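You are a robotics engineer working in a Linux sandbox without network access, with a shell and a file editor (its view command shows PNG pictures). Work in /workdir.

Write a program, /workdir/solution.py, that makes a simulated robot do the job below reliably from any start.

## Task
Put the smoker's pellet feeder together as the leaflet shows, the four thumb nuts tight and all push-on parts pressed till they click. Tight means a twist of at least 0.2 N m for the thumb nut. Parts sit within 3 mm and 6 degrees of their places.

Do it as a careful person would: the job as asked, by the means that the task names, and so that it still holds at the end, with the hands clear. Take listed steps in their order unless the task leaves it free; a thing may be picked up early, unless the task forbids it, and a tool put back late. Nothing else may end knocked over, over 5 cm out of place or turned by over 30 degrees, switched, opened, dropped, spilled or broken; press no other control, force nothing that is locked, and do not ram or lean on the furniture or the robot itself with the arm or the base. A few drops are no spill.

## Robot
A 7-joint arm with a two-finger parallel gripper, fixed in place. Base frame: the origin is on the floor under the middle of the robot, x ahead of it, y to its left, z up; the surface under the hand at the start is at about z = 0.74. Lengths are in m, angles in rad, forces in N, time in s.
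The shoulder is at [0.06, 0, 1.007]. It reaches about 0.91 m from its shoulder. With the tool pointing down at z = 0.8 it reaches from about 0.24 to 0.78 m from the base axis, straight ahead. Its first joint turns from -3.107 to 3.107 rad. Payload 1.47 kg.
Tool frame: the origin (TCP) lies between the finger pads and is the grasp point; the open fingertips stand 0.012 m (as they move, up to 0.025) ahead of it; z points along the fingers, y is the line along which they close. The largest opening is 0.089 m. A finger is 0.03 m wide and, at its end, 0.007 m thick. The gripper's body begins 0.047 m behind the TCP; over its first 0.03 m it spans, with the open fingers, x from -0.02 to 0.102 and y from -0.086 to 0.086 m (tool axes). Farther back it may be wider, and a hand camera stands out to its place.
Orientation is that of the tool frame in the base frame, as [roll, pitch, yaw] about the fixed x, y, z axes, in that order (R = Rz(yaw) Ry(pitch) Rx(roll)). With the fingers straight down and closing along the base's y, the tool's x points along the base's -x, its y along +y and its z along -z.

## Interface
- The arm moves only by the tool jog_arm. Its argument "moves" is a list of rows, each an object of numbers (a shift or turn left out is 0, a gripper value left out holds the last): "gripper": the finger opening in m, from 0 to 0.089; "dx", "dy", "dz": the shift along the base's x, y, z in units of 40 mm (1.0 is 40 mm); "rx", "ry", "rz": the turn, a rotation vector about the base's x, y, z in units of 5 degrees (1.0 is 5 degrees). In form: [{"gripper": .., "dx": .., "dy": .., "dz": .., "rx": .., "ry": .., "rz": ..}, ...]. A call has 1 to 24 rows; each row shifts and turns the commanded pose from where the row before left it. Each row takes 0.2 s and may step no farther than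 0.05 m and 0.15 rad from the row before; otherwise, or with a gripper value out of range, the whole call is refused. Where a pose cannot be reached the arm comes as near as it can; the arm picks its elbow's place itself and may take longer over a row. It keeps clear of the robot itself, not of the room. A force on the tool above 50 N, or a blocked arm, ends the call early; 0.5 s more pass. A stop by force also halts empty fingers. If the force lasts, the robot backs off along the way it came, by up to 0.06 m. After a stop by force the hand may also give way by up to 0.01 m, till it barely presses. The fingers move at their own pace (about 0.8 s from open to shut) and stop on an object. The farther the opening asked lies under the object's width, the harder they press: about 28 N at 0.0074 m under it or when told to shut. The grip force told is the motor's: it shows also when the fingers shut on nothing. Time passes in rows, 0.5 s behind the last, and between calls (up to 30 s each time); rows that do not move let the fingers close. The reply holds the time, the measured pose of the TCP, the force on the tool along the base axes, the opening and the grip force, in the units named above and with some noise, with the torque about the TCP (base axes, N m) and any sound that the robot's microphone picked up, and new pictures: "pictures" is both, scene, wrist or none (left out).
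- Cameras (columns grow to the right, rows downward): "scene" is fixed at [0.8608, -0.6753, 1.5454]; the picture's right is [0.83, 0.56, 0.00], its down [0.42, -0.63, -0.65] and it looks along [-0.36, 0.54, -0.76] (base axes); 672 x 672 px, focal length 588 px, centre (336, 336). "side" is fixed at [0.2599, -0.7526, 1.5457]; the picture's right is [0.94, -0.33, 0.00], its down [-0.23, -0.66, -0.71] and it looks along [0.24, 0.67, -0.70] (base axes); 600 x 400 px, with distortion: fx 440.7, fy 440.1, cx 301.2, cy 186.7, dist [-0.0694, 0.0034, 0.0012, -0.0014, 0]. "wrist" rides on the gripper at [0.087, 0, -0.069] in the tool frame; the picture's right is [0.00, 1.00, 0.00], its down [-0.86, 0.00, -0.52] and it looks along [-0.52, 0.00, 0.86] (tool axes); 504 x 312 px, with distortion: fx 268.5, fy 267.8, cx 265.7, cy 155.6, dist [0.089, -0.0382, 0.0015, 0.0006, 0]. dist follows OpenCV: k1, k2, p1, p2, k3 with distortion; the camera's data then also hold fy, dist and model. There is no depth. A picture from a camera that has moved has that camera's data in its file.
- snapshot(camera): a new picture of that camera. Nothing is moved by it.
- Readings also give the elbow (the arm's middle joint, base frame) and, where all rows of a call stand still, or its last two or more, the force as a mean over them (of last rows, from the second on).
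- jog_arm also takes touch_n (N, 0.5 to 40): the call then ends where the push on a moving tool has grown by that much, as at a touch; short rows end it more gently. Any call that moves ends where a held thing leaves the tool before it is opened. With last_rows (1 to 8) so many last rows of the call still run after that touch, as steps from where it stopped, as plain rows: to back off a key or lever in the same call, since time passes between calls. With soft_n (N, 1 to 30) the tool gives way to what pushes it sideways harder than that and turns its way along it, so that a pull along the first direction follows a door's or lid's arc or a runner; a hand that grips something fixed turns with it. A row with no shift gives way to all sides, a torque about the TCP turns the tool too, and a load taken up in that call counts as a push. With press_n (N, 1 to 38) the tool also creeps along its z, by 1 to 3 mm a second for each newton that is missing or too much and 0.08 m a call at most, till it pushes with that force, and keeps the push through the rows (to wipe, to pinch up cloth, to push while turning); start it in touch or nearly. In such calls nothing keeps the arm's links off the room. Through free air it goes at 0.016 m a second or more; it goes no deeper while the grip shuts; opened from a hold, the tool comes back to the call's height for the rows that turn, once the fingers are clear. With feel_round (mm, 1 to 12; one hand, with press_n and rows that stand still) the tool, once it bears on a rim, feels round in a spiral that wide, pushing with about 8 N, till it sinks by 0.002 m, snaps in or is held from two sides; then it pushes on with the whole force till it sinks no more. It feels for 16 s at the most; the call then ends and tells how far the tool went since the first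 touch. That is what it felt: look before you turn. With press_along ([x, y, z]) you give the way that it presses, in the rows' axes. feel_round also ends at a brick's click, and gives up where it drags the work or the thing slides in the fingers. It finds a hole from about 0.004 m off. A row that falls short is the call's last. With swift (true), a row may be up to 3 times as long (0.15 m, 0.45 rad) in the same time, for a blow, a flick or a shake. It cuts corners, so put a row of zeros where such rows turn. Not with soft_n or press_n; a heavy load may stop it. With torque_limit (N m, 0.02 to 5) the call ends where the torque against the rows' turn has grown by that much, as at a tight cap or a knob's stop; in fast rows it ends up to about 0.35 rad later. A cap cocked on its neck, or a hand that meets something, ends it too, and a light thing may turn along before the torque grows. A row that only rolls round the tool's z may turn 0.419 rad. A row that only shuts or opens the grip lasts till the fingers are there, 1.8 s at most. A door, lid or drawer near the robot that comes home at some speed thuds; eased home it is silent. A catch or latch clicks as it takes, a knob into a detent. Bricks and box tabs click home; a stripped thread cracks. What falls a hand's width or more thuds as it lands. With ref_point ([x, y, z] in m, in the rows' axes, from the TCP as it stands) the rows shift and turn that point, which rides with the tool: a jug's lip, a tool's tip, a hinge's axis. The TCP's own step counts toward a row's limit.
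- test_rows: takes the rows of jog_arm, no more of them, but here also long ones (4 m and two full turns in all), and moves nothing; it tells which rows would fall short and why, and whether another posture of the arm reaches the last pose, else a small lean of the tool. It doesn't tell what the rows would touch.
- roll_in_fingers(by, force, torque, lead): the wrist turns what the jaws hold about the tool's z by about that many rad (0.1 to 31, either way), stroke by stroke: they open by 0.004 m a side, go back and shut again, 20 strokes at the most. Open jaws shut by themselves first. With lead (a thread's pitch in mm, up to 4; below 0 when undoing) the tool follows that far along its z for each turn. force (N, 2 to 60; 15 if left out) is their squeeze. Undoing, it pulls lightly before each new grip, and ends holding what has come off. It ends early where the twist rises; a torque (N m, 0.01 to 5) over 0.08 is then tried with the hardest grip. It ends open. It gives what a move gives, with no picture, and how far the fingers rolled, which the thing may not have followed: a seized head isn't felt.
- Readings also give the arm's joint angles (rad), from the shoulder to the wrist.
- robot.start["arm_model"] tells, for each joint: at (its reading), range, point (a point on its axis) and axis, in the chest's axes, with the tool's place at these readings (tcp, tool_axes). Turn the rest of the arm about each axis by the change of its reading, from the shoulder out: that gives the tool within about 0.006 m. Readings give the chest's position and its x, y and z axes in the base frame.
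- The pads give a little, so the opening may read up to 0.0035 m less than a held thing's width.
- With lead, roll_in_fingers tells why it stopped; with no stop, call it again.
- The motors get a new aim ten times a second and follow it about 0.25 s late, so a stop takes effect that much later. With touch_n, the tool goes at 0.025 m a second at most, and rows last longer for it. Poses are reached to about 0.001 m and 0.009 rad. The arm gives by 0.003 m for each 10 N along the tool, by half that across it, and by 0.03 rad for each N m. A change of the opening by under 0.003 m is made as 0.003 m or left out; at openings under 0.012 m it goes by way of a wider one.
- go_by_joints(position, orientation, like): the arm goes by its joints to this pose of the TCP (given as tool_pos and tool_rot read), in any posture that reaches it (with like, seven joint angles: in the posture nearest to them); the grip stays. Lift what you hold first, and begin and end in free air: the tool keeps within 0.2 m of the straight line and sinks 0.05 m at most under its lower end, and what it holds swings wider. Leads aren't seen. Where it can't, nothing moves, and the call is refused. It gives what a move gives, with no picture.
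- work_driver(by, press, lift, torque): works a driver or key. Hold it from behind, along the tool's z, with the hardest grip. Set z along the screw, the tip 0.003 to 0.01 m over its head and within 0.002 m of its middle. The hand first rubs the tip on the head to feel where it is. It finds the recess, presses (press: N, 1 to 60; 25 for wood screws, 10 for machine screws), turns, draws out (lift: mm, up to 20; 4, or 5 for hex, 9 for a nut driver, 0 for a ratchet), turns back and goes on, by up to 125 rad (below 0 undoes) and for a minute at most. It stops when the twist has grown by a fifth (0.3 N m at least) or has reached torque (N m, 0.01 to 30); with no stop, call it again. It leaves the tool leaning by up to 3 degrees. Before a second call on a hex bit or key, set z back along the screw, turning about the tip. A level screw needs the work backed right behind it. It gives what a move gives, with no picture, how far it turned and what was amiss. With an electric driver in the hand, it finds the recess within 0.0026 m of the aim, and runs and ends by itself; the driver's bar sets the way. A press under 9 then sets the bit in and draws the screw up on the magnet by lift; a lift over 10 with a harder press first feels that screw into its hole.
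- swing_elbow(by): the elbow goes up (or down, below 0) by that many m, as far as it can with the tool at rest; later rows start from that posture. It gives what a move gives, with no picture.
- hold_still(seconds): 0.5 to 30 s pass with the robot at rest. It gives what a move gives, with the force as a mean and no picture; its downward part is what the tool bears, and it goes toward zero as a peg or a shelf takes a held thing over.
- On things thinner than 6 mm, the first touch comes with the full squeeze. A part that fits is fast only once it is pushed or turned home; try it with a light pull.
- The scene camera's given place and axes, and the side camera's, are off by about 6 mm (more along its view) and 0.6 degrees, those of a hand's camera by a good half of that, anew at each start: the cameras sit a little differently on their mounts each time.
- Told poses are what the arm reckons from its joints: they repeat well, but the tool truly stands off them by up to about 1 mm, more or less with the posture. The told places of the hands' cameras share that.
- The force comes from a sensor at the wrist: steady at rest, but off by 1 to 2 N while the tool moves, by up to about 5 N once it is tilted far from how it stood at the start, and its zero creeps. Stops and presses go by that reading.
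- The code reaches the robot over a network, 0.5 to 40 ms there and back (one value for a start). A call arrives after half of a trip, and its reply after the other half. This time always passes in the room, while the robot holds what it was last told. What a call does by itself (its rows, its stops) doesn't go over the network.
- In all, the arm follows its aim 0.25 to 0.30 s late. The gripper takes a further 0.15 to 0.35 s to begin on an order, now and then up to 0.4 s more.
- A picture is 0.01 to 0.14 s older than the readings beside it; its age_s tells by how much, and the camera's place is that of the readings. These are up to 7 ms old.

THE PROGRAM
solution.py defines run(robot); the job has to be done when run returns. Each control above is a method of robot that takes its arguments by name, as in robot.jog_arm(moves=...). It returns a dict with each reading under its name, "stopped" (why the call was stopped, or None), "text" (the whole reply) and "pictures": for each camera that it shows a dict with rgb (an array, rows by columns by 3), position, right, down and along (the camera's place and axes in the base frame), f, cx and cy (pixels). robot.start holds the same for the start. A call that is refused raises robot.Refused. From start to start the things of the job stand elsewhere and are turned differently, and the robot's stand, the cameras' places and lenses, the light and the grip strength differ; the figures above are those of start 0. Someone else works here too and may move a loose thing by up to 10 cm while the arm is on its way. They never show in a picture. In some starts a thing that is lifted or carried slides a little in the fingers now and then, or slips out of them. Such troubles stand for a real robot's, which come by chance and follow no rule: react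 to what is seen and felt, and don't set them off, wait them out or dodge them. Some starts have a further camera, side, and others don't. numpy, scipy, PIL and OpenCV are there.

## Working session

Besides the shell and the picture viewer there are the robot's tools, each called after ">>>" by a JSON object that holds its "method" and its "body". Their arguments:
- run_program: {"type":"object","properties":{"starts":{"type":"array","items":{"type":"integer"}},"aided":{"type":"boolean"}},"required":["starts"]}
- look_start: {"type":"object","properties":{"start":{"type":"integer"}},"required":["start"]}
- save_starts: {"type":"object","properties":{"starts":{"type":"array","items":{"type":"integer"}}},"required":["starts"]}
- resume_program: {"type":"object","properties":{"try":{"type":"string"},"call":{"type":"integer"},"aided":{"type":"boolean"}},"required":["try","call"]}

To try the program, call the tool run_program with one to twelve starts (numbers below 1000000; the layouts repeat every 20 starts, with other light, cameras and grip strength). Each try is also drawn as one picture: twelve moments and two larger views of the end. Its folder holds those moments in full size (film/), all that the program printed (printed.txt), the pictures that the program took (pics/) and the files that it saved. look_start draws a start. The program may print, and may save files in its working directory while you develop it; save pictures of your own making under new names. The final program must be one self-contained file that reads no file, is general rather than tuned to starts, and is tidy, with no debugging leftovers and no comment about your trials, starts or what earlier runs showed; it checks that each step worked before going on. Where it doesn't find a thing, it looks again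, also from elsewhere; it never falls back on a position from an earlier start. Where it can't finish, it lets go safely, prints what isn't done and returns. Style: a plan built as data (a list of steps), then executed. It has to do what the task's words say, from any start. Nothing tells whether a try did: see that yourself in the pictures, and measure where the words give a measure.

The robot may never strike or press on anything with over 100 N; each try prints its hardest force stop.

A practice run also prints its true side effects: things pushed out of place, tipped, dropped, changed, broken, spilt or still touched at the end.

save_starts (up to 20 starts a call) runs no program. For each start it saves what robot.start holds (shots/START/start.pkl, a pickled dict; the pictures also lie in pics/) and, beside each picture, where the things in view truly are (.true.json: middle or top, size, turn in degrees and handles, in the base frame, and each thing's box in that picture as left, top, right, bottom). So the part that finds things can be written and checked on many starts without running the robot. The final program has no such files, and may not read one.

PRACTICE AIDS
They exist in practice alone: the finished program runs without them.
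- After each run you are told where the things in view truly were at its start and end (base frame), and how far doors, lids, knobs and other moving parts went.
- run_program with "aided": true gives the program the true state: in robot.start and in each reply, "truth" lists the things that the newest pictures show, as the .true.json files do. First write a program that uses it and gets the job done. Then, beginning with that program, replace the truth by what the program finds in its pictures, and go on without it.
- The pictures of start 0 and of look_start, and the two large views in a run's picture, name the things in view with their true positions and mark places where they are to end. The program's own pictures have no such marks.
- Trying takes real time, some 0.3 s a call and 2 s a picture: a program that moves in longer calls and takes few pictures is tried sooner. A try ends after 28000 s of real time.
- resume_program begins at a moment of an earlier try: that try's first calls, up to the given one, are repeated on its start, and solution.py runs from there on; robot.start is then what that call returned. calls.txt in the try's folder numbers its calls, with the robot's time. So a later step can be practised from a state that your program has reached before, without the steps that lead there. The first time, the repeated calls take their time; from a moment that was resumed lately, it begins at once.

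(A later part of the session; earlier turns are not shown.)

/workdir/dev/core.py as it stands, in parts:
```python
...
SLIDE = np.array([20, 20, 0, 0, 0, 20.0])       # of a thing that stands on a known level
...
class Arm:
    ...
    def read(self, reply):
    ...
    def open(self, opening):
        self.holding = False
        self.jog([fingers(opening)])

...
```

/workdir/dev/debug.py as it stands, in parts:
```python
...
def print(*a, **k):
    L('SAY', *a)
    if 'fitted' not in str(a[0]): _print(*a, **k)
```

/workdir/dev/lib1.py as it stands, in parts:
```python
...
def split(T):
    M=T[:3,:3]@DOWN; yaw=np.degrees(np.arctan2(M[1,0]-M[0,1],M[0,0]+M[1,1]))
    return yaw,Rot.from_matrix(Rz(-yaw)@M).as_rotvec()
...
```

>>> {"method": "run_program", "body": {"starts": [72,73,74,75,76,77,78,79,80,81,82,83]}}

```text
start 72: the program ran to its end; ended at 1333 s after 605 calls; force stops 0; side effects: none; picture: runs/029_start72/film.png
truly, at the start (base frame, m): fire pot middle [0.447, 0.257, 0.761], turned -85.0 degrees; burn grate middle [0.578, 0.232, 0.769], turned -118.0 degrees; auger middle [0.707, 0.069, 0.769], turned -92.0 degrees; trough cover middle [0.696, 0.266, 0.759], turned -92.0 degrees; feed throat middle [0.613, 0.401, 0.766], turned -91.0 degrees; finger guard middle [0.533, 0.345, 0.757], turned -107.0 degrees; gear motor middle [0.707, -0.245, 0.803], turned -102.0 degrees; igniter middle [0.614, -0.416, 0.779], turned -104.0 degrees; bearing cap middle [0.686, -0.114, 0.749], turned -51.0 degrees; coupling clip middle [0.451, -0.144, 0.75], turned -61.0 degrees; cooling fan middle [0.515, -0.229, 0.75], turned -95.0 degrees; fan cowl middle [0.772, -0.381, 0.756], turned -94.0 degrees; thumb nut middle [0.5, -0.357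, 0.771], turned -104.0 degrees; thumb nut middle [0.485, -0.416, 0.771], turned -104.0 degrees; thumb nut middle [0.558, -0.372, 0.771], turned -104.0 degrees; thumb nut middle [0.544, -0.43, 0.771], turned -104.0 degrees
truly, at the end (base frame, m): fire pot middle [0.57, 0.127, 0.77], turned -75.0 degrees; burn grate middle [0.571, 0.128, 0.781], turned -135.0 degrees; auger middle [0.57, 0.006, 0.812], turned -90.0 degrees; trough cover middle [0.571, 0.018, 0.827], turned -90.0 degrees; feed throat middle [0.571, -0.014, 0.861], turned -126.0 degrees; finger guard middle [0.571, -0.015, 0.888], turned -150.0 degrees; gear motor middle [0.57, -0.119, 0.812], turned -90.0 degrees; igniter middle [0.624, 0.152, 0.78], turned -50.0 degrees; bearing cap middle [0.57, -0.052, 0.827], turned -89.0 degrees; coupling clip middle [0.57, -0.081, 0.814], turned 91.0 degrees; cooling fan middle [0.571, -0.128, 0.872], turned -90.0 degrees; fan cowl middle [0.571, -0.128, 0.873], turned -89.0 degrees; thumb nut middle [0.512, -0.128, 0.772], turned -117.0 degrees; thumb nut middle [0.534, 0.058, 0.83], turned -65.0 degrees; thumb nut middle [0.628, -0.128, 0.772], turned -94.0 degrees; thumb nut middle [0.606, 0.058, 0.83], turned -74.0 degrees

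start 73: the program ran to its end; ended at 1241 s after 561 calls; force stops 0; side effects: none; picture: runs/029_start73/film.png
truly, at the start (base frame, m): fire pot middle [0.446, 0.229, 0.761], turned -115.0 degrees; burn grate middle [0.551, 0.231, 0.769], turned -122.0 degrees; auger middle [0.727, 0.083, 0.769], turned -114.0 degrees; trough cover middle [0.729, 0.272, 0.759], turned -90.0 degrees; feed throat middle [0.579, 0.435, 0.766], turned -96.0 degrees; finger guard middle [0.605, 0.319, 0.757], turned -117.0 degrees; gear motor middle [0.715, -0.243, 0.803], turned -87.0 degrees; igniter middle [0.637, -0.414, 0.779], turned -97.0 degrees; bearing cap middle [0.729, -0.129, 0.749], turned -92.0 degrees; coupling clip middle [0.44, -0.221, 0.75], turned -122.0 degrees; cooling fan middle [0.594, -0.254, 0.75], turned -79.0 degrees; fan cowl middle [0.737, -0.399, 0.756], turned -100.0 degrees; thumb nut middle [0.516, -0.37, 0.771], turned -97.0 degrees; thumb nut middle [0.509, -0.429, 0.771], turned -97.0 degrees; thumb nut middle [0.576, -0.376, 0.771], turned -97.0 degrees; thumb nut middle [0.569, -0.436, 0.771], turned -97.0 degrees
truly, at the end (base frame, m): fire pot middle [0.57, 0.128, 0.77], turned -92.0 degrees; burn grate middle [0.571, 0.128, 0.781], turned -135.0 degrees; auger middle [0.57, 0.006, 0.812], turned -90.0 degrees; trough cover middle [0.57, 0.018, 0.827], turned -90.0 degrees; feed throat middle [0.571, -0.014, 0.861], turned -145.0 degrees; finger guard middle [0.571, -0.015, 0.888], turned -150.0 degrees; gear motor middle [0.57, -0.119, 0.812], turned -90.0 degrees; igniter middle [0.624, 0.152, 0.78], turned -53.0 degrees; bearing cap middle [0.57, -0.052, 0.827], turned -90.0 degrees; coupling clip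 middle [0.57, -0.082, 0.814], turned -90.0 degrees; cooling fan middle [0.571, -0.129, 0.872], turned -90.0 degrees; fan cowl middle [0.571, -0.129, 0.873], turned -90.0 degrees; thumb nut middle [0.534, 0.058, 0.83], turned -69.0 degrees; thumb nut middle [0.512, -0.128, 0.772], turned -124.0 degrees; thumb nut middle [0.606, 0.058, 0.83], turned -68.0 degrees; thumb nut middle [0.628, -0.128, 0.772], turned -85.0 degrees

start 74: the program ran to its end; ended at 1433 s after 625 calls; force stops 0; side effects: none; picture: runs/029_start74/film.png
truly, at the start (base frame, m): fire pot middle [0.397, 0.16, 0.761], turned -123.0 degrees; burn grate middle [0.599, 0.231, 0.769], turned -68.0 degrees; auger middle [0.715, -0.021, 0.769], turned -107.0 degrees; trough cover middle [0.711, 0.196, 0.759], turned -85.0 degrees; feed throat middle [0.583, 0.43, 0.766], turned -124.0 degrees; finger guard middle [0.477, 0.323, 0.757], turned -73.0 degrees; gear motor middle [0.72, -0.235, 0.803], turned -88.0 degrees; igniter middle [0.591, -0.401, 0.779], turned -72.0 degrees; bearing cap middle [0.714, -0.153, 0.749], turned -113.0 degrees; coupling clip middle [0.427, -0.145, 0.75], turned -65.0 degrees; cooling fan middle [0.51, -0.251, 0.75], turned -125.0 degrees; fan cowl middle [0.818, -0.34, 0.756], turned -124.0 degrees; thumb nut middle [0.463, -0.411, 0.771], turned -72.0 degrees; thumb nut middle [0.481, -0.468, 0.771], turned -72.0 degrees; thumb nut middle [0.52, -0.393, 0.771], turned -72.0 degrees; thumb nut middle [0.538, -0.45, 0.771], turned -72.0 degrees
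truly, at the end (base frame, m): fire pot middle [0.57, 0.127, 0.77], turned -84.0 degrees; burn grate middle [0.571, 0.128, 0.781], turned -45.0 degrees; auger middle [0.57, 0.006, 0.812], turned -90.0 degrees; trough cover middle [0.57, 0.018, 0.827], turned -90.0 degrees; feed throat middle [0.571, -0.015, 0.861], turned -175.0 degrees; finger guard middle [0.57, -0.014, 0.888], turned -89.0 degrees; gear motor middle [0.57, -0.119, 0.812], turned -90.0 degrees; igniter middle [0.624, 0.152, 0.78], turned -21.0 degrees; bearing cap middle [0.57, -0.052, 0.827], turned -90.0 degrees; coupling clip middle [0.57, -0.081, 0.814], turned -90.0 degrees; cooling fan middle [0.57, -0.128, 0.872], turned -91.0 degrees; fan cowl middle [0.57, -0.128, 0.873], turned -90.0 degrees; thumb nut middle [0.534, 0.058, 0.83], turned -46.0 degrees; thumb nut middle [0.628, -0.128, 0.772], turned -51.0 degrees; thumb nut middle [0.512, -0.128, 0.772], turned -90.0 degrees; thumb nut middle [0.606, 0.058, 0.83], turned -44.0 degrees
trouble at call 253 it slipped out of the fingers
trouble at call 327 it slipped out of the fingers

start 75: the program ran to its end; ended at 1306 s after 579 calls; force stops 0; side effects: none; picture: runs/029_start75/film.png
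truly, at the start (base frame, m): fire pot middle [0.408, 0.224, 0.761], turned -63.0 degrees; burn grate middle [0.416, 0.346, 0.769], turned -115.0 degrees; auger middle [0.698, 0.028, 0.769], turned -83.0 degrees; trough cover middle [0.747, 0.2, 0.759], turned -83.0 degrees; feed throat middle [0.762, 0.389, 0.766], turned -102.0 degrees; finger guard middle [0.609, 0.327, 0.757], turned -63.0 degrees; gear motor middle [0.717, -0.23, 0.803], turned -84.0 degrees; igniter middle [0.51, -0.369, 0.779], turned -92.0 degrees; bearing cap middle [0.77, -0.117, 0.749], turned -115.0 degrees; coupling clip middle [0.421, -0.13, 0.75], turned -99.0 degrees; cooling fan middle [0.504, -0.243, 0.75], turned -92.0 degrees; fan cowl middle [0.759, -0.351, 0.756], turned -126.0 degrees; thumb nut middle [0.386, -0.335, 0.771], turned -92.0 degrees; thumb nut middle [0.385, -0.395, 0.771], turned -92.0 degrees; thumb nut middle [0.446, -0.337, 0.771], turned -92.0 degrees; thumb nut middle [0.445, -0.397, 0.771], turned -92.0 degrees
truly, at the end (base frame, m): fire pot middle [0.57, 0.127, 0.77], turned -31.0 degrees; burn grate middle [0.572, 0.127, 0.781], turned -136.0 degrees; auger middle [0.57, 0.006, 0.812], turned -90.0 degrees; trough cover middle [0.571, 0.018, 0.827], turned -89.0 degrees; feed throat middle [0.571, -0.015, 0.861], turned -140.0 degrees; finger guard middle [0.571, -0.014, 0.888], turned -90.0 degrees; gear motor middle [0.57, -0.119, 0.812], turned -90.0 degrees; igniter middle [0.624, 0.152, 0.78], turned -31.0 degrees; bearing cap middle [0.57, -0.052, 0.827], turned -90.0 degrees; coupling clip middle [0.57, -0.082, 0.814], turned -90.0 degrees; cooling fan middle [0.57, -0.129, 0.872], turned -89.0 degrees; fan cowl middle [0.57, -0.129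, 0.873], turned -89.0 degrees; thumb nut middle [0.513, -0.128, 0.772], turned -128.0 degrees; thumb nut middle [0.606, 0.058, 0.83], turned -52.0 degrees; thumb nut middle [0.629, -0.128, 0.772], turned -81.0 degrees; thumb nut middle [0.534, 0.058, 0.83], turned -64.0 degrees

start 76: the program ran to its end; ended at 1411 s after 653 calls; force stops 0; side effects: none; picture: runs/029_start76/film.png
truly, at the start (base frame, m): fire pot middle [0.573, 0.229, 0.761], turned -78.0 degrees; burn grate middle [0.451, 0.33, 0.769], turned -59.0 degrees; auger middle [0.741, 0.019, 0.769], turned -91.0 degrees; trough cover middle [0.707, 0.269, 0.759], turned -100.0 degrees; feed throat middle [0.609, 0.446, 0.766], turned -91.0 degrees; finger guard middle [0.567, 0.351, 0.757], turned -116.0 degrees; gear motor middle [0.694, -0.234, 0.803], turned -93.0 degrees; igniter middle [0.621, -0.391, 0.779], turned -79.0 degrees; bearing cap middle [0.715, -0.121, 0.749], turned -68.0 degrees; coupling clip middle [0.398, -0.227, 0.75], turned -103.0 degrees; cooling fan middle [0.53, -0.241, 0.75], turned -63.0 degrees; fan cowl middle [0.842, -0.305, 0.756], turned -58.0 degrees; thumb nut middle [0.492, -0.386, 0.771], turned -79.0 degrees; thumb nut middle [0.504, -0.445, 0.771], turned -79.0 degrees; thumb nut middle [0.551, -0.375, 0.771], turned -79.0 degrees; thumb nut middle [0.563, -0.434, 0.771], turned -79.0 degrees
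truly, at the end (base frame, m): fire pot middle [0.57, 0.128, 0.77], turned -69.0 degrees; burn grate middle [0.571, 0.128, 0.781], turned -90.0 degrees; auger middle [0.57, 0.006, 0.812], turned -90.0 degrees; trough cover middle [0.571, 0.017, 0.827], turned -89.0 degrees; feed throat middle [0.571, -0.015, 0.861], turned -129.0 degrees; finger guard middle [0.571, -0.014, 0.888], turned -149.0 degrees; gear motor middle [0.571, -0.119, 0.812], turned -90.0 degrees; igniter middle [0.624, 0.152, 0.78], turned -29.0 degrees; bearing cap middle [0.57, -0.052, 0.827], turned -90.0 degrees; coupling clip middle [0.571, -0.081, 0.814], turned -90.0 degrees; cooling fan middle [0.571, -0.128, 0.872], turned -29.0 degrees; fan cowl middle [0.571, -0.128, 0.873], turned -29.0 degrees; thumb nut middle [0.512, -0.128, 0.772], turned -93.0 degrees; thumb nut middle [0.606, 0.058, 0.83], turned -44.0 degrees; thumb nut middle [0.628, -0.128, 0.772], turned -72.0 degrees; thumb nut middle [0.534, 0.058, 0.83], turned -25.0 degrees
trouble at call 97 the fingers didn't close on it rightly
trouble at call 226 it slipped out of the fingers

start 77: the program ran to its end; ended at 1256 s after 566 calls; force stops 0; side effects: none; picture: runs/029_start77/film.png
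truly, at the start (base frame, m): fire pot middle [0.44, 0.238, 0.761], turned -122.0 degrees; burn grate middle [0.528, 0.29, 0.769], turned -96.0 degrees; auger middle [0.758, 0.049, 0.769], turned -85.0 degrees; trough cover middle [0.755, 0.261, 0.759], turned -91.0 degrees; feed throat middle [0.801, 0.377, 0.766], turned -113.0 degrees; finger guard middle [0.613, 0.324, 0.757], turned -63.0 degrees; gear motor middle [0.68, -0.25, 0.803], turned -82.0 degrees; igniter middle [0.586, -0.432, 0.779], turned -101.0 degrees; bearing cap middle [0.691, -0.124, 0.749], turned -104.0 degrees; coupling clip middle [0.407, -0.207, 0.75], turned -122.0 degrees; cooling fan middle [0.547, -0.275, 0.75], turned -70.0 degrees; fan cowl middle [0.736, -0.396, 0.756], turned -124.0 degrees; thumb nut middle [0.469, -0.378, 0.771], turned -101.0 degrees; thumb nut middle [0.458, -0.437, 0.771], turned -101.0 degrees; thumb nut middle [0.528, -0.39, 0.771], turned -101.0 degrees; thumb nut middle [0.517, -0.449, 0.771], turned -101.0 degrees
truly, at the end (base frame, m): fire pot middle [0.57, 0.128, 0.77], turned -92.0 degrees; burn grate middle [0.571, 0.129, 0.781], turned -90.0 degrees; auger middle [0.57, 0.005, 0.812], turned -90.0 degrees; trough cover middle [0.57, 0.017, 0.827], turned -90.0 degrees; feed throat middle [0.571, -0.014, 0.861], turned -137.0 degrees; finger guard middle [0.571, -0.015, 0.888], turned -91.0 degrees; gear motor middle [0.57, -0.119, 0.812], turned -89.0 degrees; igniter middle [0.624, 0.152, 0.78], turned -44.0 degrees; bearing cap middle [0.57, -0.052, 0.827], turned -90.0 degrees; coupling clip middle [0.57, -0.081, 0.814], turned -89.0 degrees; cooling fan middle [0.57, -0.128, 0.872], turned -28.0 degrees; fan cowl middle [0.57, -0.128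, 0.873], turned -89.0 degrees; thumb nut middle [0.534, 0.058, 0.83], turned -73.0 degrees; thumb nut middle [0.512, -0.128, 0.772], turned -121.0 degrees; thumb nut middle [0.628, -0.128, 0.772], turned -85.0 degrees; thumb nut middle [0.606, 0.058, 0.83], turned -85.0 degrees

start 78: the program ran to its end; ended at 1276 s after 573 calls; force stops 0; side effects: none; picture: runs/029_start78/film.png
truly, at the start (base frame, m): fire pot middle [0.385, 0.233, 0.761], turned -61.0 degrees; burn grate middle [0.438, 0.322, 0.769], turned -101.0 degrees; auger middle [0.71, -0.002, 0.769], turned -108.0 degrees; trough cover middle [0.712, 0.229, 0.759], turned -94.0 degrees; feed throat middle [0.769, 0.392, 0.766], turned -107.0 degrees; finger guard middle [0.541, 0.24, 0.757], turned -62.0 degrees; gear motor middle [0.692, -0.241, 0.803], turned -95.0 degrees; igniter middle [0.614, -0.382, 0.779], turned -64.0 degrees; bearing cap middle [0.69, -0.149, 0.749], turned -92.0 degrees; coupling clip middle [0.389, -0.229, 0.75], turned -104.0 degrees; cooling fan middle [0.522, -0.217, 0.75], turned -103.0 degrees; fan cowl middle [0.725, -0.361, 0.756], turned -94.0 degrees; thumb nut middle [0.489, -0.411, 0.771], turned -64.0 degrees; thumb nut middle [0.516, -0.465, 0.771], turned -64.0 degrees; thumb nut middle [0.543, -0.384, 0.771], turned -64.0 degrees; thumb nut middle [0.569, -0.438, 0.771], turned -64.0 degrees
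truly, at the end (base frame, m): fire pot middle [0.57, 0.127, 0.77], turned -35.0 degrees; burn grate middle [0.572, 0.128, 0.781], turned -135.0 degrees; auger middle [0.57, 0.006, 0.812], turned -90.0 degrees; trough cover middle [0.571, 0.018, 0.827], turned -90.0 degrees; feed throat middle [0.571, -0.014, 0.861], turned -132.0 degrees; finger guard middle [0.572, -0.014, 0.888], turned -90.0 degrees; gear motor middle [0.571, -0.119, 0.812], turned -90.0 degrees; igniter middle [0.624, 0.152, 0.78], turned -12.0 degrees; bearing cap middle [0.57, -0.052, 0.827], turned -90.0 degrees; coupling clip middle [0.571, -0.081, 0.814], turned -90.0 degrees; cooling fan middle [0.571, -0.128, 0.872], turned -89.0 degrees; fan cowl middle [0.571, -0.128, 0.873], turned -90.0 degrees; thumb nut middle [0.628, -0.128, 0.772], turned -48.0 degrees; thumb nut middle [0.512, -0.128, 0.772], turned -174.0 degrees; thumb nut middle [0.606, 0.058, 0.83], turned -70.0 degrees; thumb nut middle [0.534, 0.058, 0.83], turned -42.0 degrees

start 79: the program ran to its end; ended at 1420 s after 618 calls; force stops 0; side effects: none; picture: runs/029_start79/film.png
truly, at the start (base frame, m): fire pot middle [0.464, 0.235, 0.761], turned -122.0 degrees; burn grate middle [0.55, 0.383, 0.769], turned -97.0 degrees; auger middle [0.724, 0.007, 0.769], turned -103.0 degrees; trough cover middle [0.733, 0.267, 0.759], turned -74.0 degrees; feed throat middle [0.634, 0.423, 0.766], turned -110.0 degrees; finger guard middle [0.605, 0.273, 0.757], turned -74.0 degrees; gear motor middle [0.68, -0.24, 0.803], turned -85.0 degrees; igniter middle [0.629, -0.429, 0.779], turned -103.0 degrees; bearing cap middle [0.735, -0.128, 0.749], turned -72.0 degrees; coupling clip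 middle [0.422, -0.159, 0.75], turned -81.0 degrees; cooling fan middle [0.553, -0.276, 0.75], turned -86.0 degrees; fan cowl middle [0.795, -0.365, 0.756], turned -75.0 degrees; thumb nut middle [0.514, -0.372, 0.771], turned -103.0 degrees; thumb nut middle [0.501, -0.43, 0.771], turned -103.0 degrees; thumb nut middle [0.573, -0.385, 0.771], turned -103.0 degrees; thumb nut middle [0.559, -0.444, 0.771], turned -103.0 degrees
truly, at the end (base frame, m): fire pot middle [0.57, 0.128, 0.77], turned -84.0 degrees; burn grate middle [0.571, 0.127, 0.781], turned -137.0 degrees; auger middle [0.57, 0.005, 0.812], turned -90.0 degrees; trough cover middle [0.571, 0.017, 0.827], turned -90.0 degrees; feed throat middle [0.571, -0.015, 0.861], turned -143.0 degrees; finger guard middle [0.57, -0.015, 0.888], turned -91.0 degrees; gear motor middle [0.57, -0.118, 0.812], turned -90.0 degrees; igniter middle [0.624, 0.152, 0.78], turned -48.0 degrees; bearing cap middle [0.57, -0.052, 0.827], turned -89.0 degrees; coupling clip middle [0.571, -0.081, 0.814], turned -90.0 degrees; cooling fan middle [0.57, -0.128, 0.872], turned -89.0 degrees; fan cowl middle [0.57, -0.128, 0.873], turned -90.0 degrees; thumb nut middle [0.512, -0.128, 0.772], turned -122.0 degrees; thumb nut middle [0.606, 0.058, 0.83], turned -76.0 degrees; thumb nut middle [0.628, -0.128, 0.772], turned -95.0 degrees; thumb nut middle [0.534, 0.058, 0.83], turned -71.0 degrees
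trouble at call 321 it slipped out of the fingers
trouble at call 348 it slipped out of the fingers

start 80: the program ran to its end; ended at 1267 s after 576 calls; force stops 0; side effects: none; picture: runs/029_start80/film.png
truly, at the start (base frame, m): fire pot middle [0.485, 0.23, 0.761], turned -118.0 degrees; burn grate middle [0.488, 0.314, 0.769], turned -87.0 degrees; auger middle [0.707, 0.037, 0.769], turned -105.0 degrees; trough cover middle [0.716, 0.232, 0.759], turned -97.0 degrees; feed throat middle [0.568, 0.418, 0.766], turned -64.0 degrees; finger guard middle [0.589, 0.28, 0.757], turned -79.0 degrees; gear motor middle [0.7, -0.241, 0.803], turned -94.0 degrees; igniter middle [0.559, -0.394, 0.779], turned -94.0 degrees; bearing cap middle [0.717, -0.141, 0.749], turned -103.0 degrees; coupling clip middle [0.374, -0.221, 0.75], turned -127.0 degrees; cooling fan middle [0.541, -0.253, 0.75], turned -89.0 degrees; fan cowl middle [0.75, -0.387, 0.756], turned -104.0 degrees; thumb nut middle [0.436, -0.355, 0.771], turned -94.0 degrees; thumb nut middle [0.432, -0.415, 0.771], turned -94.0 degrees; thumb nut middle [0.496, -0.359, 0.771], turned -94.0 degrees; thumb nut middle [0.492, -0.419, 0.771], turned -94.0 degrees
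truly, at the end (base frame, m): fire pot middle [0.57, 0.128, 0.77], turned -104.0 degrees; burn grate middle [0.571, 0.128, 0.781], turned -135.0 degrees; auger middle [0.57, 0.005, 0.812], turned -90.0 degrees; trough cover middle [0.57, 0.018, 0.827], turned -90.0 degrees; feed throat middle [0.57, -0.014, 0.861], turned -106.0 degrees; finger guard middle [0.571, -0.014, 0.888], turned -90.0 degrees; gear motor middle [0.57, -0.118, 0.812], turned -90.0 degrees; igniter middle [0.624, 0.152, 0.78], turned -48.0 degrees; bearing cap middle [0.57, -0.052, 0.827], turned -90.0 degrees; coupling clip middle [0.57, -0.081, 0.814], turned -91.0 degrees; cooling fan middle [0.57, -0.128, 0.872], turned -90.0 degrees; fan cowl middle [0.57, -0.128, 0.873], turned -91.0 degrees; thumb nut middle [0.628, -0.128, 0.772], turned -85.0 degrees; thumb nut middle [0.512, -0.128, 0.772], turned -180.0 degrees; thumb nut middle [0.606, 0.058, 0.83], turned -82.0 degrees; thumb nut middle [0.534, 0.058, 0.83], turned -74.0 degrees
trouble at call 245 it slipped out of the fingers

start 81: the program ran to its end; ended at 1237 s after 562 calls; force stops 0; side effects: none; picture: runs/029_start81/film.png
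truly, at the start (base frame, m): fire pot middle [0.547, 0.231, 0.761], turned -86.0 degrees; burn grate middle [0.447, 0.268, 0.769], turned -97.0 degrees; auger middle [0.719, -0.012, 0.769], turned -90.0 degrees; trough cover middle [0.705, 0.271, 0.759], turned -96.0 degrees; feed throat middle [0.811, 0.36, 0.766], turned -79.0 degrees; finger guard middle [0.583, 0.343, 0.757], turned -101.0 degrees; gear motor middle [0.7, -0.238, 0.803], turned -87.0 degrees; igniter middle [0.62, -0.359, 0.779], turned -89.0 degrees; bearing cap middle [0.711, -0.165, 0.749], turned -92.0 degrees; coupling clip middle [0.452, -0.197, 0.75], turned -78.0 degrees; cooling fan middle [0.439, -0.128, 0.75], turned -51.0 degrees; fan cowl middle [0.831, -0.308, 0.756], turned -57.0 degrees; thumb nut middle [0.495, -0.332, 0.771], turned -89.0 degrees; thumb nut middle [0.496, -0.392, 0.771], turned -89.0 degrees; thumb nut middle [0.555, -0.33, 0.771], turned -89.0 degrees; thumb nut middle [0.556, -0.39, 0.771], turned -89.0 degrees
truly, at the end (base frame, m): fire pot middle [0.571, 0.128, 0.77], turned -51.0 degrees; burn grate middle [0.572, 0.127, 0.781], turned -135.0 degrees; auger middle [0.57, 0.005, 0.812], turned -90.0 degrees; trough cover middle [0.57, 0.017, 0.827], turned -90.0 degrees; feed throat middle [0.57, -0.014, 0.861], turned -114.0 degrees; finger guard middle [0.571, -0.014, 0.888], turned -150.0 degrees; gear motor middle [0.57, -0.118, 0.812], turned -90.0 degrees; igniter middle [0.624, 0.152, 0.78], turned -38.0 degrees; bearing cap middle [0.57, -0.052, 0.827], turned -90.0 degrees; coupling clip middle [0.57, -0.081, 0.814], turned -90.0 degrees; cooling fan middle [0.57, -0.128, 0.872], turned -29.0 degrees; fan cowl middle [0.57, -0.128,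 0.873], turned -29.0 degrees; thumb nut middle [0.512, -0.128, 0.772], turned -108.0 degrees; thumb nut middle [0.606, 0.058, 0.83], turned -50.0 degrees; thumb nut middle [0.628, -0.128, 0.772], turned -86.0 degrees; thumb nut middle [0.534, 0.058, 0.83], turned -54.0 degrees

start 82: the program ran to its end; ended at 1262 s after 553 calls; force stops 0; side effects: none; picture: runs/029_start82/film.png
truly, at the start (base frame, m): fire pot middle [0.492, 0.224, 0.761], turned -81.0 degrees; burn grate middle [0.459, 0.333, 0.769], turned -66.0 degrees; auger middle [0.738, -0.001, 0.769], turned -88.0 degrees; trough cover middle [0.704, 0.253, 0.759], turned -93.0 degrees; feed throat middle [0.679, 0.434, 0.766], turned -102.0 degrees; finger guard middle [0.602, 0.291, 0.757], turned -85.0 degrees; gear motor middle [0.697, -0.253, 0.803], turned -88.0 degrees; igniter middle [0.513, -0.411, 0.779], turned -118.0 degrees; bearing cap middle [0.688, -0.126, 0.749], turned -91.0 degrees; coupling clip middle [0.404, -0.14, 0.75], turned -106.0 degrees; cooling fan middle [0.508, -0.218, 0.75], turned -75.0 degrees; fan cowl middle [0.843, -0.315, 0.756], turned -92.0 degrees; thumb nut middle [0.417, -0.325, 0.771], turned -118.0 degrees; thumb nut middle [0.388, -0.378, 0.771], turned -118.0 degrees; thumb nut middle [0.47, -0.354, 0.771], turned -118.0 degrees; thumb nut middle [0.441, -0.407, 0.771], turned -118.0 degrees
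truly, at the end (base frame, m): fire pot middle [0.57, 0.128, 0.77], turned -69.0 degrees; burn grate middle [0.57, 0.128, 0.781], turned -90.0 degrees; auger middle [0.57, 0.005, 0.812], turned -90.0 degrees; trough cover middle [0.57, 0.018, 0.827], turned -90.0 degrees; feed throat middle [0.57, -0.014, 0.861], turned -137.0 degrees; finger guard middle [0.57, -0.014, 0.888], turned -90.0 degrees; gear motor middle [0.57, -0.119, 0.812], turned -90.0 degrees; igniter middle [0.624, 0.152, 0.78], turned -69.0 degrees; bearing cap middle [0.57, -0.052, 0.827], turned -90.0 degrees; coupling clip middle [0.57, -0.081, 0.814], turned -90.0 degrees; cooling fan middle [0.57, -0.128, 0.872], turned -90.0 degrees; fan cowl middle [0.57, -0.128, 0.873], turned -90.0 degrees; thumb nut middle [0.512, -0.128, 0.772], turned 170.0 degrees; thumb nut middle [0.628, -0.128, 0.772], turned -105.0 degrees; thumb nut middle [0.534, 0.058, 0.83], turned -98.0 degrees; thumb nut middle [0.606, 0.058, 0.83], turned -90.0 degrees

start 83: the program ran to its end; ended at 1313 s after 590 calls; force stops 0; side effects: none; picture: runs/029_start83/film.png
truly, at the start (base frame, m): fire pot middle [0.509, 0.258, 0.761], turned -61.0 degrees; burn grate middle [0.444, 0.373, 0.769], turned -84.0 degrees; auger middle [0.684, -0.02, 0.769], turned -91.0 degrees; trough cover middle [0.717, 0.167, 0.759], turned -82.0 degrees; feed throat middle [0.778, 0.375, 0.766], turned -78.0 degrees; finger guard middle [0.604, 0.226, 0.757], turned -62.0 degrees; gear motor middle [0.709, -0.248, 0.803], turned -91.0 degrees; igniter middle [0.6, -0.424, 0.779], turned -107.0 degrees; bearing cap middle [0.748, -0.047, 0.749], turned -81.0 degrees; coupling clip middle [0.447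, -0.15, 0.75], turned -93.0 degrees; cooling fan middle [0.529, -0.242, 0.75], turned -101.0 degrees; fan cowl middle [0.845, -0.266, 0.756], turned -105.0 degrees; thumb nut middle [0.489, -0.359, 0.771], turned -107.0 degrees; thumb nut middle [0.472, -0.417, 0.771], turned -107.0 degrees; thumb nut middle [0.546, -0.376, 0.771], turned -107.0 degrees; thumb nut middle [0.529, -0.434, 0.771], turned -107.0 degrees
truly, at the end (base frame, m): fire pot middle [0.571, 0.128, 0.77], turned -42.0 degrees; burn grate middle [0.572, 0.128, 0.781], turned -135.0 degrees; auger middle [0.57, 0.005, 0.812], turned -90.0 degrees; trough cover middle [0.57, 0.017, 0.827], turned -90.0 degrees; feed throat middle [0.571, -0.014, 0.861], turned -100.0 degrees; finger guard middle [0.572, -0.014, 0.888], turned -90.0 degrees; gear motor middle [0.571, -0.119, 0.812], turned -90.0 degrees; igniter middle [0.624, 0.152, 0.78], turned -59.0 degrees; bearing cap middle [0.57, -0.052, 0.827], turned -90.0 degrees; coupling clip middle [0.571, -0.081, 0.814], turned 90.0 degrees; cooling fan middle [0.571, -0.128, 0.872], turned -90.0 degrees; fan cowl middle [0.571, -0.128, 0.873], turned -89.0 degrees; thumb nut middle [0.534, 0.058, 0.83], turned -76.0 degrees; thumb nut middle [0.512, -0.128, 0.772], turned -135.0 degrees; thumb nut middle [0.606, 0.058, 0.83], turned -74.0 degrees; thumb nut middle [0.628, -0.128, 0.772], turned -102.0 degrees
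trouble at call 390 it slipped out of the fingers
```

```bash
cd /workdir; dev/sm 029; grep -H "found housing" runs/029_*/log.txt | sed 's/runs.//; s/.log.txt//'; ls runs/029_start76 | grep -v '^v' 
```

```text
start72 g 28 
    pot L76 SLIDE [-0.05 -0.05 12.67] [-0. 0. 0.] igniter:snap cap:snap 
    cover L301 SLIDE [0.01 0.03 4.47] [-0. -0. -0.18] T.29 T.34 T.28 T.27 clip:snap(top) fan:snap cowl:snap
start73 g 28 igniter:snap cap:snap T.27 T.27 T.29 T.31 clip:snap(top) fan:snap cowl:snap
start74 g 28 igniter:snap cap:snap T.33 
    nut L415 it slipped out of the fingers T.27 
    motor L520 it slipped out of the fingers FR:nut L614 T.31 T.28 clip:snap(top) 
    fan L825 SLIDE [-0.01 0. 0.17] [-0.05 -0.11 6.96] fan:snap cowl:snap(top)
start75 g 28 igniter:snap cap:snap T.27 T.36 FR:nut L545 T.33 T.27 clip:snap(top) fan:snap cowl:snap
start76 g 28 igniter:snap 
    grate L161 the fingers didn't close on it rightly cap:snap 
    cover L329 SLIDE [ 0.01 -0.02 5.98] [ 0. -0. 0.03] nut:thud(top) 
    nut L373 it slipped out of the fingers 
    nut L409 SLIDE [-1.73 0.02 1.21] [0. 0. 0.] T.28 
    nut L528 SLIDE [ 0.02 -0.02 1.64] [-0. -0. -0.] T.30 FR:nut L667 T.32 T.30 clip:snap(top) fan:snap cowl:snap
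start77 g 28 igniter:snap cap:snap T.30 T.37 T.30 T.27 clip:snap FR:fan L749 fan:snap cowl:snap(top)
start78 g 28 igniter:snap cap:snap T.29 T.38 T.29 T.27 clip:snap(top) FR:fan L762 fan:snap cowl:snap
start79 g 28 igniter:snap cap:snap T.33 T.33 
    nut L523 it slipped out of the fingers 
    nut L560 it slipped out of the fingers FR:nut L611 T.32 T.33 clip:snap(top) fan:snap cowl:snap
start80 g 28 igniter:snap cap:snap T.31 
    nut L406 it slipped out of the fingers T.29 T.27 T.27 clip:snap(top) fan:snap cowl:snap
start81 g 28 igniter:snap cap:snap T.33 T.43 T.31 T.28 clip:snap(top) fan:snap(top) cowl:snap
start82 g 28 igniter:snap cap:snap T.29 T.33 T.30 T.29 clip:snap(top) fan:snap cowl:snap
start83 g 28 igniter:snap 
    auger L218 SLIDE [-0. 0.02 3.8 ] [0. 0. 0.44] cap:snap 
    cover L308 SLIDE [-0.05 -0.02 5.32] [-0. -0. 0.32] T.27 T.30 T.28 nut:thud(top) 
    nut L616 it slipped out of the fingers T.27 clip:snap fan:snap cowl:snap
029_start72:found housing [569.7   0.4 739.7] y-90.1 t0.0 s0.74
029_start73:found housing [570.1  -0.4 740.1] y-89.6 t0.0 s0.74
029_start74:found housing [569.7   0.1 739.4] y-90.3 t0.0 s0.67
029_start75:found housing [570.2  -0.1 739.8] y-89.8 t0.0 s0.74
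029_start76:found housing [569.9   0.1 740.2] y-89.9 t0.0 s0.77
029_start77:found housing [569.7  -0.3 739.5] y-90.0 t0.0 s0.66
029_start78:found housing [569.6   0.3 739.4] y-90.1 t0.0 s0.80
029_start79:found housing [569.9  -0.6 739.5] y-90.0 t0.0 s0.78
029_start80:found housing [569.8  -0.4 740.5] y-90.3 t0.0 s0.71
029_start81:found housing [570.5   0.1 740.6] y-89.8 t0.0 s0.68
029_start82:found housing [569.8   0.6 740.8] y-90.0 t0.0 s0.62
029_start83:found housing [570.1   0.2 740.1] y-90.3 t0.0 s0.68
calls.txt
film
film.png
log.txt
pics
printed.txt
solution.py
```

```bash
cd /workdir && for a in "74 410 416" "74 515 521" "76 368 374" "79 518 524" "79 555 561" "80 401 407" "83 611 617"; do set -- $a; echo "== $1"; W=190 dev/lg 029_start$1 $2 $3; done; echo; W=170 dev/lg 029_start76 140 182
```

```text
== 74
 #250 534.8 [538.2 -449.7 804.3] y150.0 l0.4 F [-0.2,0.6,-0.1] Mz 0.0 w26.0 g28 j-0.9,0.8,0.2 
 look 68 call 251
 took thumb nut [538.4 -449.9 751.1] y1.7 t0.0 s0.80 hold [0.54 0.25 53.16]
 feel [0. 0. 30.] 13
 #252 536.4 [538.9 -449.5 827. ] y150.0 l0.2 F [-0.4,0.0,-0.2] Mz -0.01 w0.0 g23 j-0.9,0.8,0.2 S6: the held thing left the tool; the commanded pose is now the measur 
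TROUBLE it slipped out of the fingers
 search
== 74
 #324 720.8 [721.1 -244.1 859.1] y164.9 l10.0 F [-0.7,0.9,-0.5] Mz -0.02 w55.6 g28 j-0.4,0.8,0.1 
 look 84 call 325
 took gear motor [720.2 -244. 739.2] y-88.1 t0.0 s0.74 hold [-21.74 -0.26 117.94]
 feel [0. 0. 30.] 13
 #326 723.0 [721.3 -243.8 884.4] y164.9 l10.1 F [-1.3,0.2,-0.8] Mz -0.01 w6.4 g4 j-0.4,0.8,0.1 S6: the held thing left the tool; the commanded pose is now the measur 
TROUBLE it slipped out of the fingers
 search
== 76
 look 70 call 223
 took thumb nut [563. -433.2 752. ] y11.6 t0.0 s0.80 hold [-0.57 0.14 53.07]
 feel [0. 0. 30.] 13
 #224 441.5 [563. -433. 835.7] y149.9 l0.3 F [-0.4,-0.3,-1.3] Mz -0.01 w26.1 g27 j-0.6,0.8,-0.2 
 #225 443.8 [550. -235.1 934.5] y169.6 l0.4 F [-0.9,0.0,-0.2] Mz 0.0 w0.0 g22 j-0.4,0.3,-0.1 S9: the held thing left the tool; the commanded pose is now the measur {'heard': 'thud'}
TROUBLE it slipped out of the fingers
 search
== 79
 #318 693.4 [513.4 -372.5 803.8] y-0.3 l0.2 F [-0.4,-0.4,1.0] Mz 0.04 w25.7 g28 j-0.2,0.7,-0.6 
 look 82 call 319
 took thumb nut [513.4 -372.3 751.8] y-1.9 t0.0 s0.80 hold [0.18 0.12 52.03]
 feel [0. 0. 30.] 13
 #320 695.4 [513.8 -371.5 831.8] y-0.3 l0.2 F [-0.9,-0.4,0.7] Mz 0.02 w0.0 g23 j-0.2,0.6,-0.6 S7: the held thing left the tool; the commanded pose is now the measur 
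TROUBLE it slipped out of the fingers
 search
== 79
 #345 756.8 [513.4 -371.7 804.2] y0.2 l0.3 F [-0.6,-0.2,1.0] Mz 0.03 w25.7 g28 j0.0,0.8,-0.9 
 look 91 call 346
 took thumb nut [513.1 -371.6 751.9] y-1.5 t0.0 s0.82 hold [0.02 0.23 52.31]
 feel [0. 0. 30.] 13
 #347 758.6 [513.2 -372.3 829.6] y0.2 l0.2 F [-0.8,0.2,0.9] Mz 0.03 w0.0 g23 j0.0,0.8,-0.9 S6: the held thing left the tool; the commanded pose is now the measur 
TROUBLE it slipped out of the fingers
 search
== 80
 #242 504.0 [495.2 -359.3 805.2] y151.5 l0.1 F [0.1,0.3,0.3] Mz -0.01 w26.0 g28 j-0.3,0.6,-0.4 
 look 68 call 243
 took thumb nut [495.9 -359.8 752.6] y-3.7 t0.0 s0.81 hold [0.83 0.24 52.59]
 feel [0. 0. 30.] 13
 #244 506.0 [495.5 -358.7 835.3] y151.5 l0.1 F [0.1,0.2,0.3] Mz -0.02 w0.0 g20 j-0.3,0.5,-0.4 S7: the held thing left the tool; the commanded pose is now the measur 
TROUBLE it slipped out of the fingers
 search
== 83
 look 89 call 387
 took thumb nut [529. -433.8 752.4] y10.3 t0.0 s0.75 hold [-0.21 0.19 52.76]
 feel [0. 0. 30.] 13
 #388 877.9 [529.3 -433.9 835.1] y150.6 l0.1 F [-0.1,0.6,-1.0] Mz 0.0 w25.6 g28 j1.8,-1.0,-2.1 
 #389 879.6 [557.2 -344.6 928. ] y160.3 l0.3 F [-0.3,0.1,-0.5] Mz 0.0 w0.0 g20 j1.8,-0.8,-2.0 S6: the held thing left the tool; the commanded pose is now the measur {'heard': 'thud'}
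TROUBLE it slipped out of the fingers
 search

SAY igniter: fitted
STEP burn grate cpu 133 t 184.9
 #84 187.8 [534.6 1.4 1014.1] y179.5 l31.1 F [0.1,0.0,-0.1] Mz 0.0 w88.8 g0 j0.1,-0.3,-0.1 
 look 30 call 85
 #86 191.3 [449.7 330.5 905.3] y224.8 l0.0 F [-0.1,-0.3,-0.2] Mz 0.0 w25.7 g0 j0.5,0.2,0.2 
 look 31 call 87
 seen burn grate [450.4 330.5 740.2] y-13.5 t0.0 s0.68
 #88 193.1 [449.6 330.9 854.9] y224.2 l0.3 F [0.1,-0.1,-0.1] Mz 0.0 w25.7 g0 j0.5,0.3,0.2 
 look 32 call 89
 seen burn grate [450.5 330.3 740.2] y-13.3 t0.0 s0.70
 approach burn grate [450.5 330.3 740.2] y-13.3 t0.0 s0.61 cost 9.1 True
 #90 194.9 [449.6 330.6 839.6] y224.2 l0.3 F [0.0,0.0,-0.1] Mz 0.0 w25.7 g0 j0.5,0.3,0.2 
 feel [-0. -0. -35.] 5
 #91 197.3 [449.7 330.3 804.3] y224.2 l0.3 F [0.1,-0.1,-0.2] Mz 0.0 w25.7 g0 j0.5,0.4,0.2 
 #92 198.2 [449.8 330.4 804.7] y224.2 l0.3 F [0.2,-0.2,0.0] Mz 0.0 w25.7 g0 j0.5,0.4,0.2 
 shut
 #93 199.5 [449.8 330.4 804.7] y224.7 l0.3 F [0.1,-0.1,0.1] Mz -0.01 w0.0 g23 j0.5,0.4,0.2 
 look 33 call 94
 open 26
 #95 201.1 [449.8 330.4 804.7] y224.7 l0.3 F [-0.1,-0.2,0.1] Mz -0.01 w26.1 g0 j0.5,0.4,0.2 
 #96 202.9 [449.8 331.2 849.2] y224.7 l0.3 F [0.0,-0.2,-0.2] Mz 0.0 w26.1 g0 j0.5,0.3,0.2 
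TROUBLE the fingers didn't close on it rightly
 search
 #98 206.0 [533.9 1.4 1013.3] y179.4 l30.9 F [0.1,0.0,-0.3] Mz 0.0 w88.8 g0 j0.1,-0.3,-0.1 
 look 34 call 99
 #100 208.9 [418.5 240.9 963.7] y213.1 l31.0 F [0.1,-0.3,-0.2] Mz 0.01 w88.8 g0 j0.5,-0.4,0.1 
 look 35 call 101
 #102 210.8 [423.1 375.4 963. ] y225.3 l31.1 F [0.0,-0.3,-0.2] Mz 0.01 w88.8 g0 j0.6,-0.1,0.2 
 look 36 call 103
 #104 222.5 [522. 349.8 891.2] y129.9 l0.2 F [0.1,-0.2,0.0] Mz 0.0 w88.8 g0 j0.5,0.4,0.2 
 #105 223.4 [521.9 349.9 891.4] y129.9 l0.1 F [0.1,-0.3,-0.1] Mz 0.0 w88.8 g0 j0.5,0.4,0.2 
 look 37 call 106
 #107 227.2 [524.3 398.8 891.2] y219.9 l0.3 F [0.0,-0.2,-0.1] Mz 0.0 w88.8 g0 j0.4,0.6,0.4 
 look 38 call 108
 #109 231.0 [476.1 400.6 891.3] y310.1 l0.2 F [0.0,-0.1,-0.1] Mz 0.0 w88.8 g0 j0.2,0.5,0.7 
 #110 231.9 [476.2 400.7 891.4] y310.0 l0.3 F [0.1,-0.3,-0.1] Mz 0.0 w88.8 g0 j0.2,0.5,0.7 
 look 39 call 111
 IDENT burn grate [501.3 376.3 740.2] y35.0 t0.0 s0.60 => burn grate [501.4 376.3 740.2] y-10.3 t0.0 s0.72 foot 740 cpu 17
 SEARCH -> burn grate [501.4 376.3 740.2] y-10.3 t0.0 s0.72
 #112 253.4 [501.2 377. 905.2] y210.0 l0.2 F [0.0,-0.3,-0.2] Mz 0.0 w26.4 g0 j0.4,0.5,0.4 
 look 40 call 113
 seen burn grate [501.2 376.3 740.2] y-10.2 t0.0 s0.68
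 #114 255.2 [500.9 376.6 855.7] y210.1 l0.2 F [-0.1,-0.2,-0.2] Mz -0.01 w26.4 g0 j0.4,0.5,0.4 
```

```bash
cd /workdir && python3 - <<'E'
import glob,re,collections
import numpy as np
D=collections.defaultdict(list)
for f in sorted(glob.glob('runs/0[12][0-9]_start*/log.txt')):
    R=f.split('/')[1]
    if R[:3] not in ('016','017','018','019','020','022','028','029'): continue
    L=open(f,errors='ignore').read().split('\n'); step=None
    for i,l in enumerate(L):
        if l.startswith('STEP'): step=l.split(' cpu')[0].split()[-1]
        if l.startswith(' SLIDE'):
            v=np.array(re.findall(r'\[(.*?)\]',l)[0].split(),float)
            if v[2]>1: D[step].append('%.1f'%v[2])
        if l.startswith('TROUBLE it slipped') and 'left the tool' in L[i-1] and R[:3]!='022':
            D[step].append('OUT'+('(lift)' if 'feel [' in L[i-2] else '(way)'))
for k,v in D.items(): print(k,' '.join(v))
E
grep -n "def fingertip" -A3 src/b_parts.py; grep -c . runs/029_start76/calls.txt
```

```text
nut OUT(way) OUT(way) OUT(way) OUT(way) OUT(way) OUT(way) OUT(way) OUT(way) OUT(way) OUT(way) OUT(way) OUT(way) OUT(way) 1.1 3.4 OUT(way) 1.8 OUT(lift) OUT(way) 1.2 1.6 OUT(lift) OUT(lift) OUT(lift) OUT(way)
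pot OUT(way) OUT(way) 12.7
grate 4.8
motor 5.4 OUT(lift)
cap 1.2
cover 3.6 2.7 3.1 4.5 6.0 5.3
igniter 2.1
guard 3.1 4.3
auger 2.3 3.8
166:def fingertip(opening):
167-    """How far the fingertips stand ahead of the TCP; they swing on links."""
168-    return np.sqrt(55 ** 2 - (opening / 2 - 9) ** 2) - 30
169-
653
```

```bash
cd /workdir && grep -c "left the tool" runs/0{16,17,18,19,20}_start*/log.txt 2>/dev/null | grep -v ":0"; grep -h -B1 "left the tool" runs/020_start*/log.txt | cut -c1-150 | head -20; sed -n 1,40p dev/drop.py
```

```text
runs/019_start10/log.txt:2
runs/019_start11/log.txt:2
runs/019_start4/log.txt:4
runs/019_start5/log.txt:2
runs/019_start7/log.txt:1
runs/019_start8/log.txt:2
runs/020_start16/log.txt:1
   #245 493.8 [ 563.3 -434.3  834.5] y165.1 l0.2 F [-0.6, -0.5, -0.5] Mz -0.01 w25.9 g28  
   #246 497.2 [596.2 -60.7 932.4] y189.7 l0.1 F [0.0, 0.0, 0.5] Mz 0.0 w0.0 g23 S14: the held thing left the tool; the commanded pose is now the measu


# ================================================================ development: drops on purpose, to practise picking up again
_rng = np.random.default_rng(); _drop = dict(todo=False, armed=False)
_pick = set(_rng.choice(16, 6, replace=False)); L('DROPS', sorted(_pick))
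Job.screw = lambda s, step: s.let_go()
_do = Job.do
def _do2(s, step):
    k = next((i for i, p in enumerate(PLAN) if p is step), None)
    _drop['todo'] = k in _pick
    try:
        _do(s, step)
    except Trouble as t:
        L('TROUBLE GAVE UP', t); _drop['lost'] = _drop.get('lost', 0) + 1
        s.arm.robot.snapshot(camera='scene'); _n[1] += 1
        if step.kind in (POT, COVER, MOTOR, THROAT) or _drop['lost'] > 2: raise
        s.withdraw(); s.part = None
Job.do = _do2
_insert = Job.insert
def _insert2(s, step):
    _drop['armed'], _drop['todo'] = _drop['todo'], False
    _insert(s, step)
Job.insert = _insert2
_jog = Arm.jog
def _jog2(s, rows, **o):
    if _drop['armed'] and not o and len(rows) > 4:
        _drop['armed'] = False; _drop['fell'] = 1
        k = int(_rng.uniform(0.15, 0.85) * (len(rows) - 3)); w = s.opening
        rows = rows[:k] + [{**r, **fingers(w + 7)} for r in rows[k:k + 4]]
        L('DROP at row', k); s.holding = False; _jog(s, rows); s.aim = s.pose; L('TROUBLE dropped on purpose')
        raise Slip("it slipped out of the fingers")
    return _jog(s, rows, **o)
Arm.jog = _jog2
```

```bash
cd /workdir && grep -h -B5 "left the tool" runs/019_start{4,10}/log.txt | cut -c1-140 | head -36; grep -n -A3 "^NUT" runs/019_start4/solution.py runs/020_start16/solution.py | cut -c1-170
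```

```text
   shut
   #40 121.6 [497.6 262.  783.4] y224.7 l0.1 F [0.0, 0.0, 0.1] Mz 0.0 w59.6 g28  
  look 18 call 41 truth [497. 262. 761.] -130.0
  like fire pot [497.7 262.  740.4] y-0.1 t0.0 s0.57
 took fire pot [497.7 262.  740.4] y-0.1 t0.0 s0.66 hold [-0.04  0.02 43.  ]
   #42 123.3 [497.6 262.1 813.6] y224.7 l0.2 F [0.1, 0.1, 0.0] Mz -0.02 w49.2 g0 S4: the held thing left the tool; the commanded pose is now
--
   #310 526.4 [534.7  59.6 864.3] y180.5 l4.4 F [0.6, 2.5, -0.3] Mz 0.0 w26.4 g28  
  look 66 call 311 truth [534.  58. 832.] -155.0
  like thumb nut [533.3  58.  812.7] y-11.0 t1.6 s0.67
 took thumb nut [533.3  58.  812.7] y-11.0 t1.6 s0.80 hold [-0.31 -2.17 51.55]
 PUT DOWN [356.4  181.6  739.93] 0.0
   #312 528.3 [535.   59.  895.2] y180.4 l4.4 F [0.5, 0.0, -0.3] Mz -0.01 w0.0 g22 S4: the held thing left the tool; the commanded pose is n
--
   shut
   #325 547.4 [525.7  54.4 863.5] y179.7 l0.2 F [0.3, -0.3, 0.0] Mz 0.01 w25.6 g28  
  look 71 call 326 truth [526.  54. 832.] -151.0
  like thumb nut [525.1  54.3 810.9] y-100.1 t0.0 s0.62
 took thumb nut [525.1  54.3 810.9] y-100.1 t0.0 s0.79 hold [-0.83  0.13 52.63]
   #327 549.2 [525.8  54.4 893.8] y179.7 l0.3 F [0.4, -0.3, -0.3] Mz -0.02 w0.0 g24 S4: the held thing left the tool; the commanded pose is 
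--
   shut
   #340 567.0 [519.3  51.3 868.8] y180.8 l0.2 F [0.5, -1.7, 0.0] Mz 0.0 w25.6 g28  
  look 76 call 341 truth [517.  51. 832.] -145.0
  like thumb nut [519.1  51.6 815.8] y-76.3 t0.0 s0.46
 took thumb nut [519.1  51.6 815.8] y-76.3 t0.0 s0.77 hold [-0.12 -0.16 52.97]
   #342 568.8 [519.3  52.  898.1] y180.9 l0.2 F [0.8, -0.2, -0.8] Mz -0.02 w0.0 g23 S4: the held thing left the tool; the commanded pose is 
--
   shut
   #419 650.2 [533.1  58.3 869.3] y180.1 l0.2 F [-0.4, 0.0, 0.1] Mz 0.01 w26.0 g28  
  look 66 call 420 truth [531.  59. 832.] 67.0
  like thumb nut [534.1  58.6 815.9] y-95.1 t0.0 s0.67
 took thumb nut [534.1  58.6 815.9] y-95.1 t0.0 s0.79 hold [ 1.1  -0.11 53.44]
   #421 651.7 [533.3  58.7 899.1] y180.1 l0.2 F [-0.1, 0.0, 0.1] Mz 0.01 w0.0 g23 S4: the held thing left the tool; the commanded pose is no
--
   #434 672.3 [525.   56.5 866.2] y179.4 l0.2 F [0.0, 0.9, 0.3] Mz 0.0 w26.0 g28  
runs/019_start4/solution.py:246:NUT = Kind("thumb nut", Shape(
runs/019_start4/solution.py-247-    grain=2, brass=[lathe([(0, 0), (7, 0), (7, 27), (13, 27), (13, 37.3), (0, 37.3)])]),
runs/019_start4/solution.py-248-    0, [Grip((0, 0, 33), 26, 5)], pose((0, 0, 12)))
runs/019_start4/solution.py-249-MOTOR = Kind("gear motor", Shape(
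--
runs/020_start16/solution.py:246:NUT = Kind("thumb nut", Shape(
runs/020_start16/solution.py-247-    grain=2, brass=[lathe([(0, 0), (7, 0), (7, 27), (13, 27), (13, 37.3), (0, 37.3)])]),
runs/020_start16/solution.py-248-    0, [Grip((0, 0, 33), 26, 5)], pose((0, 0, 12)))
runs/020_start16/solution.py-249-MOTOR = Kind("gear motor", Shape(
```

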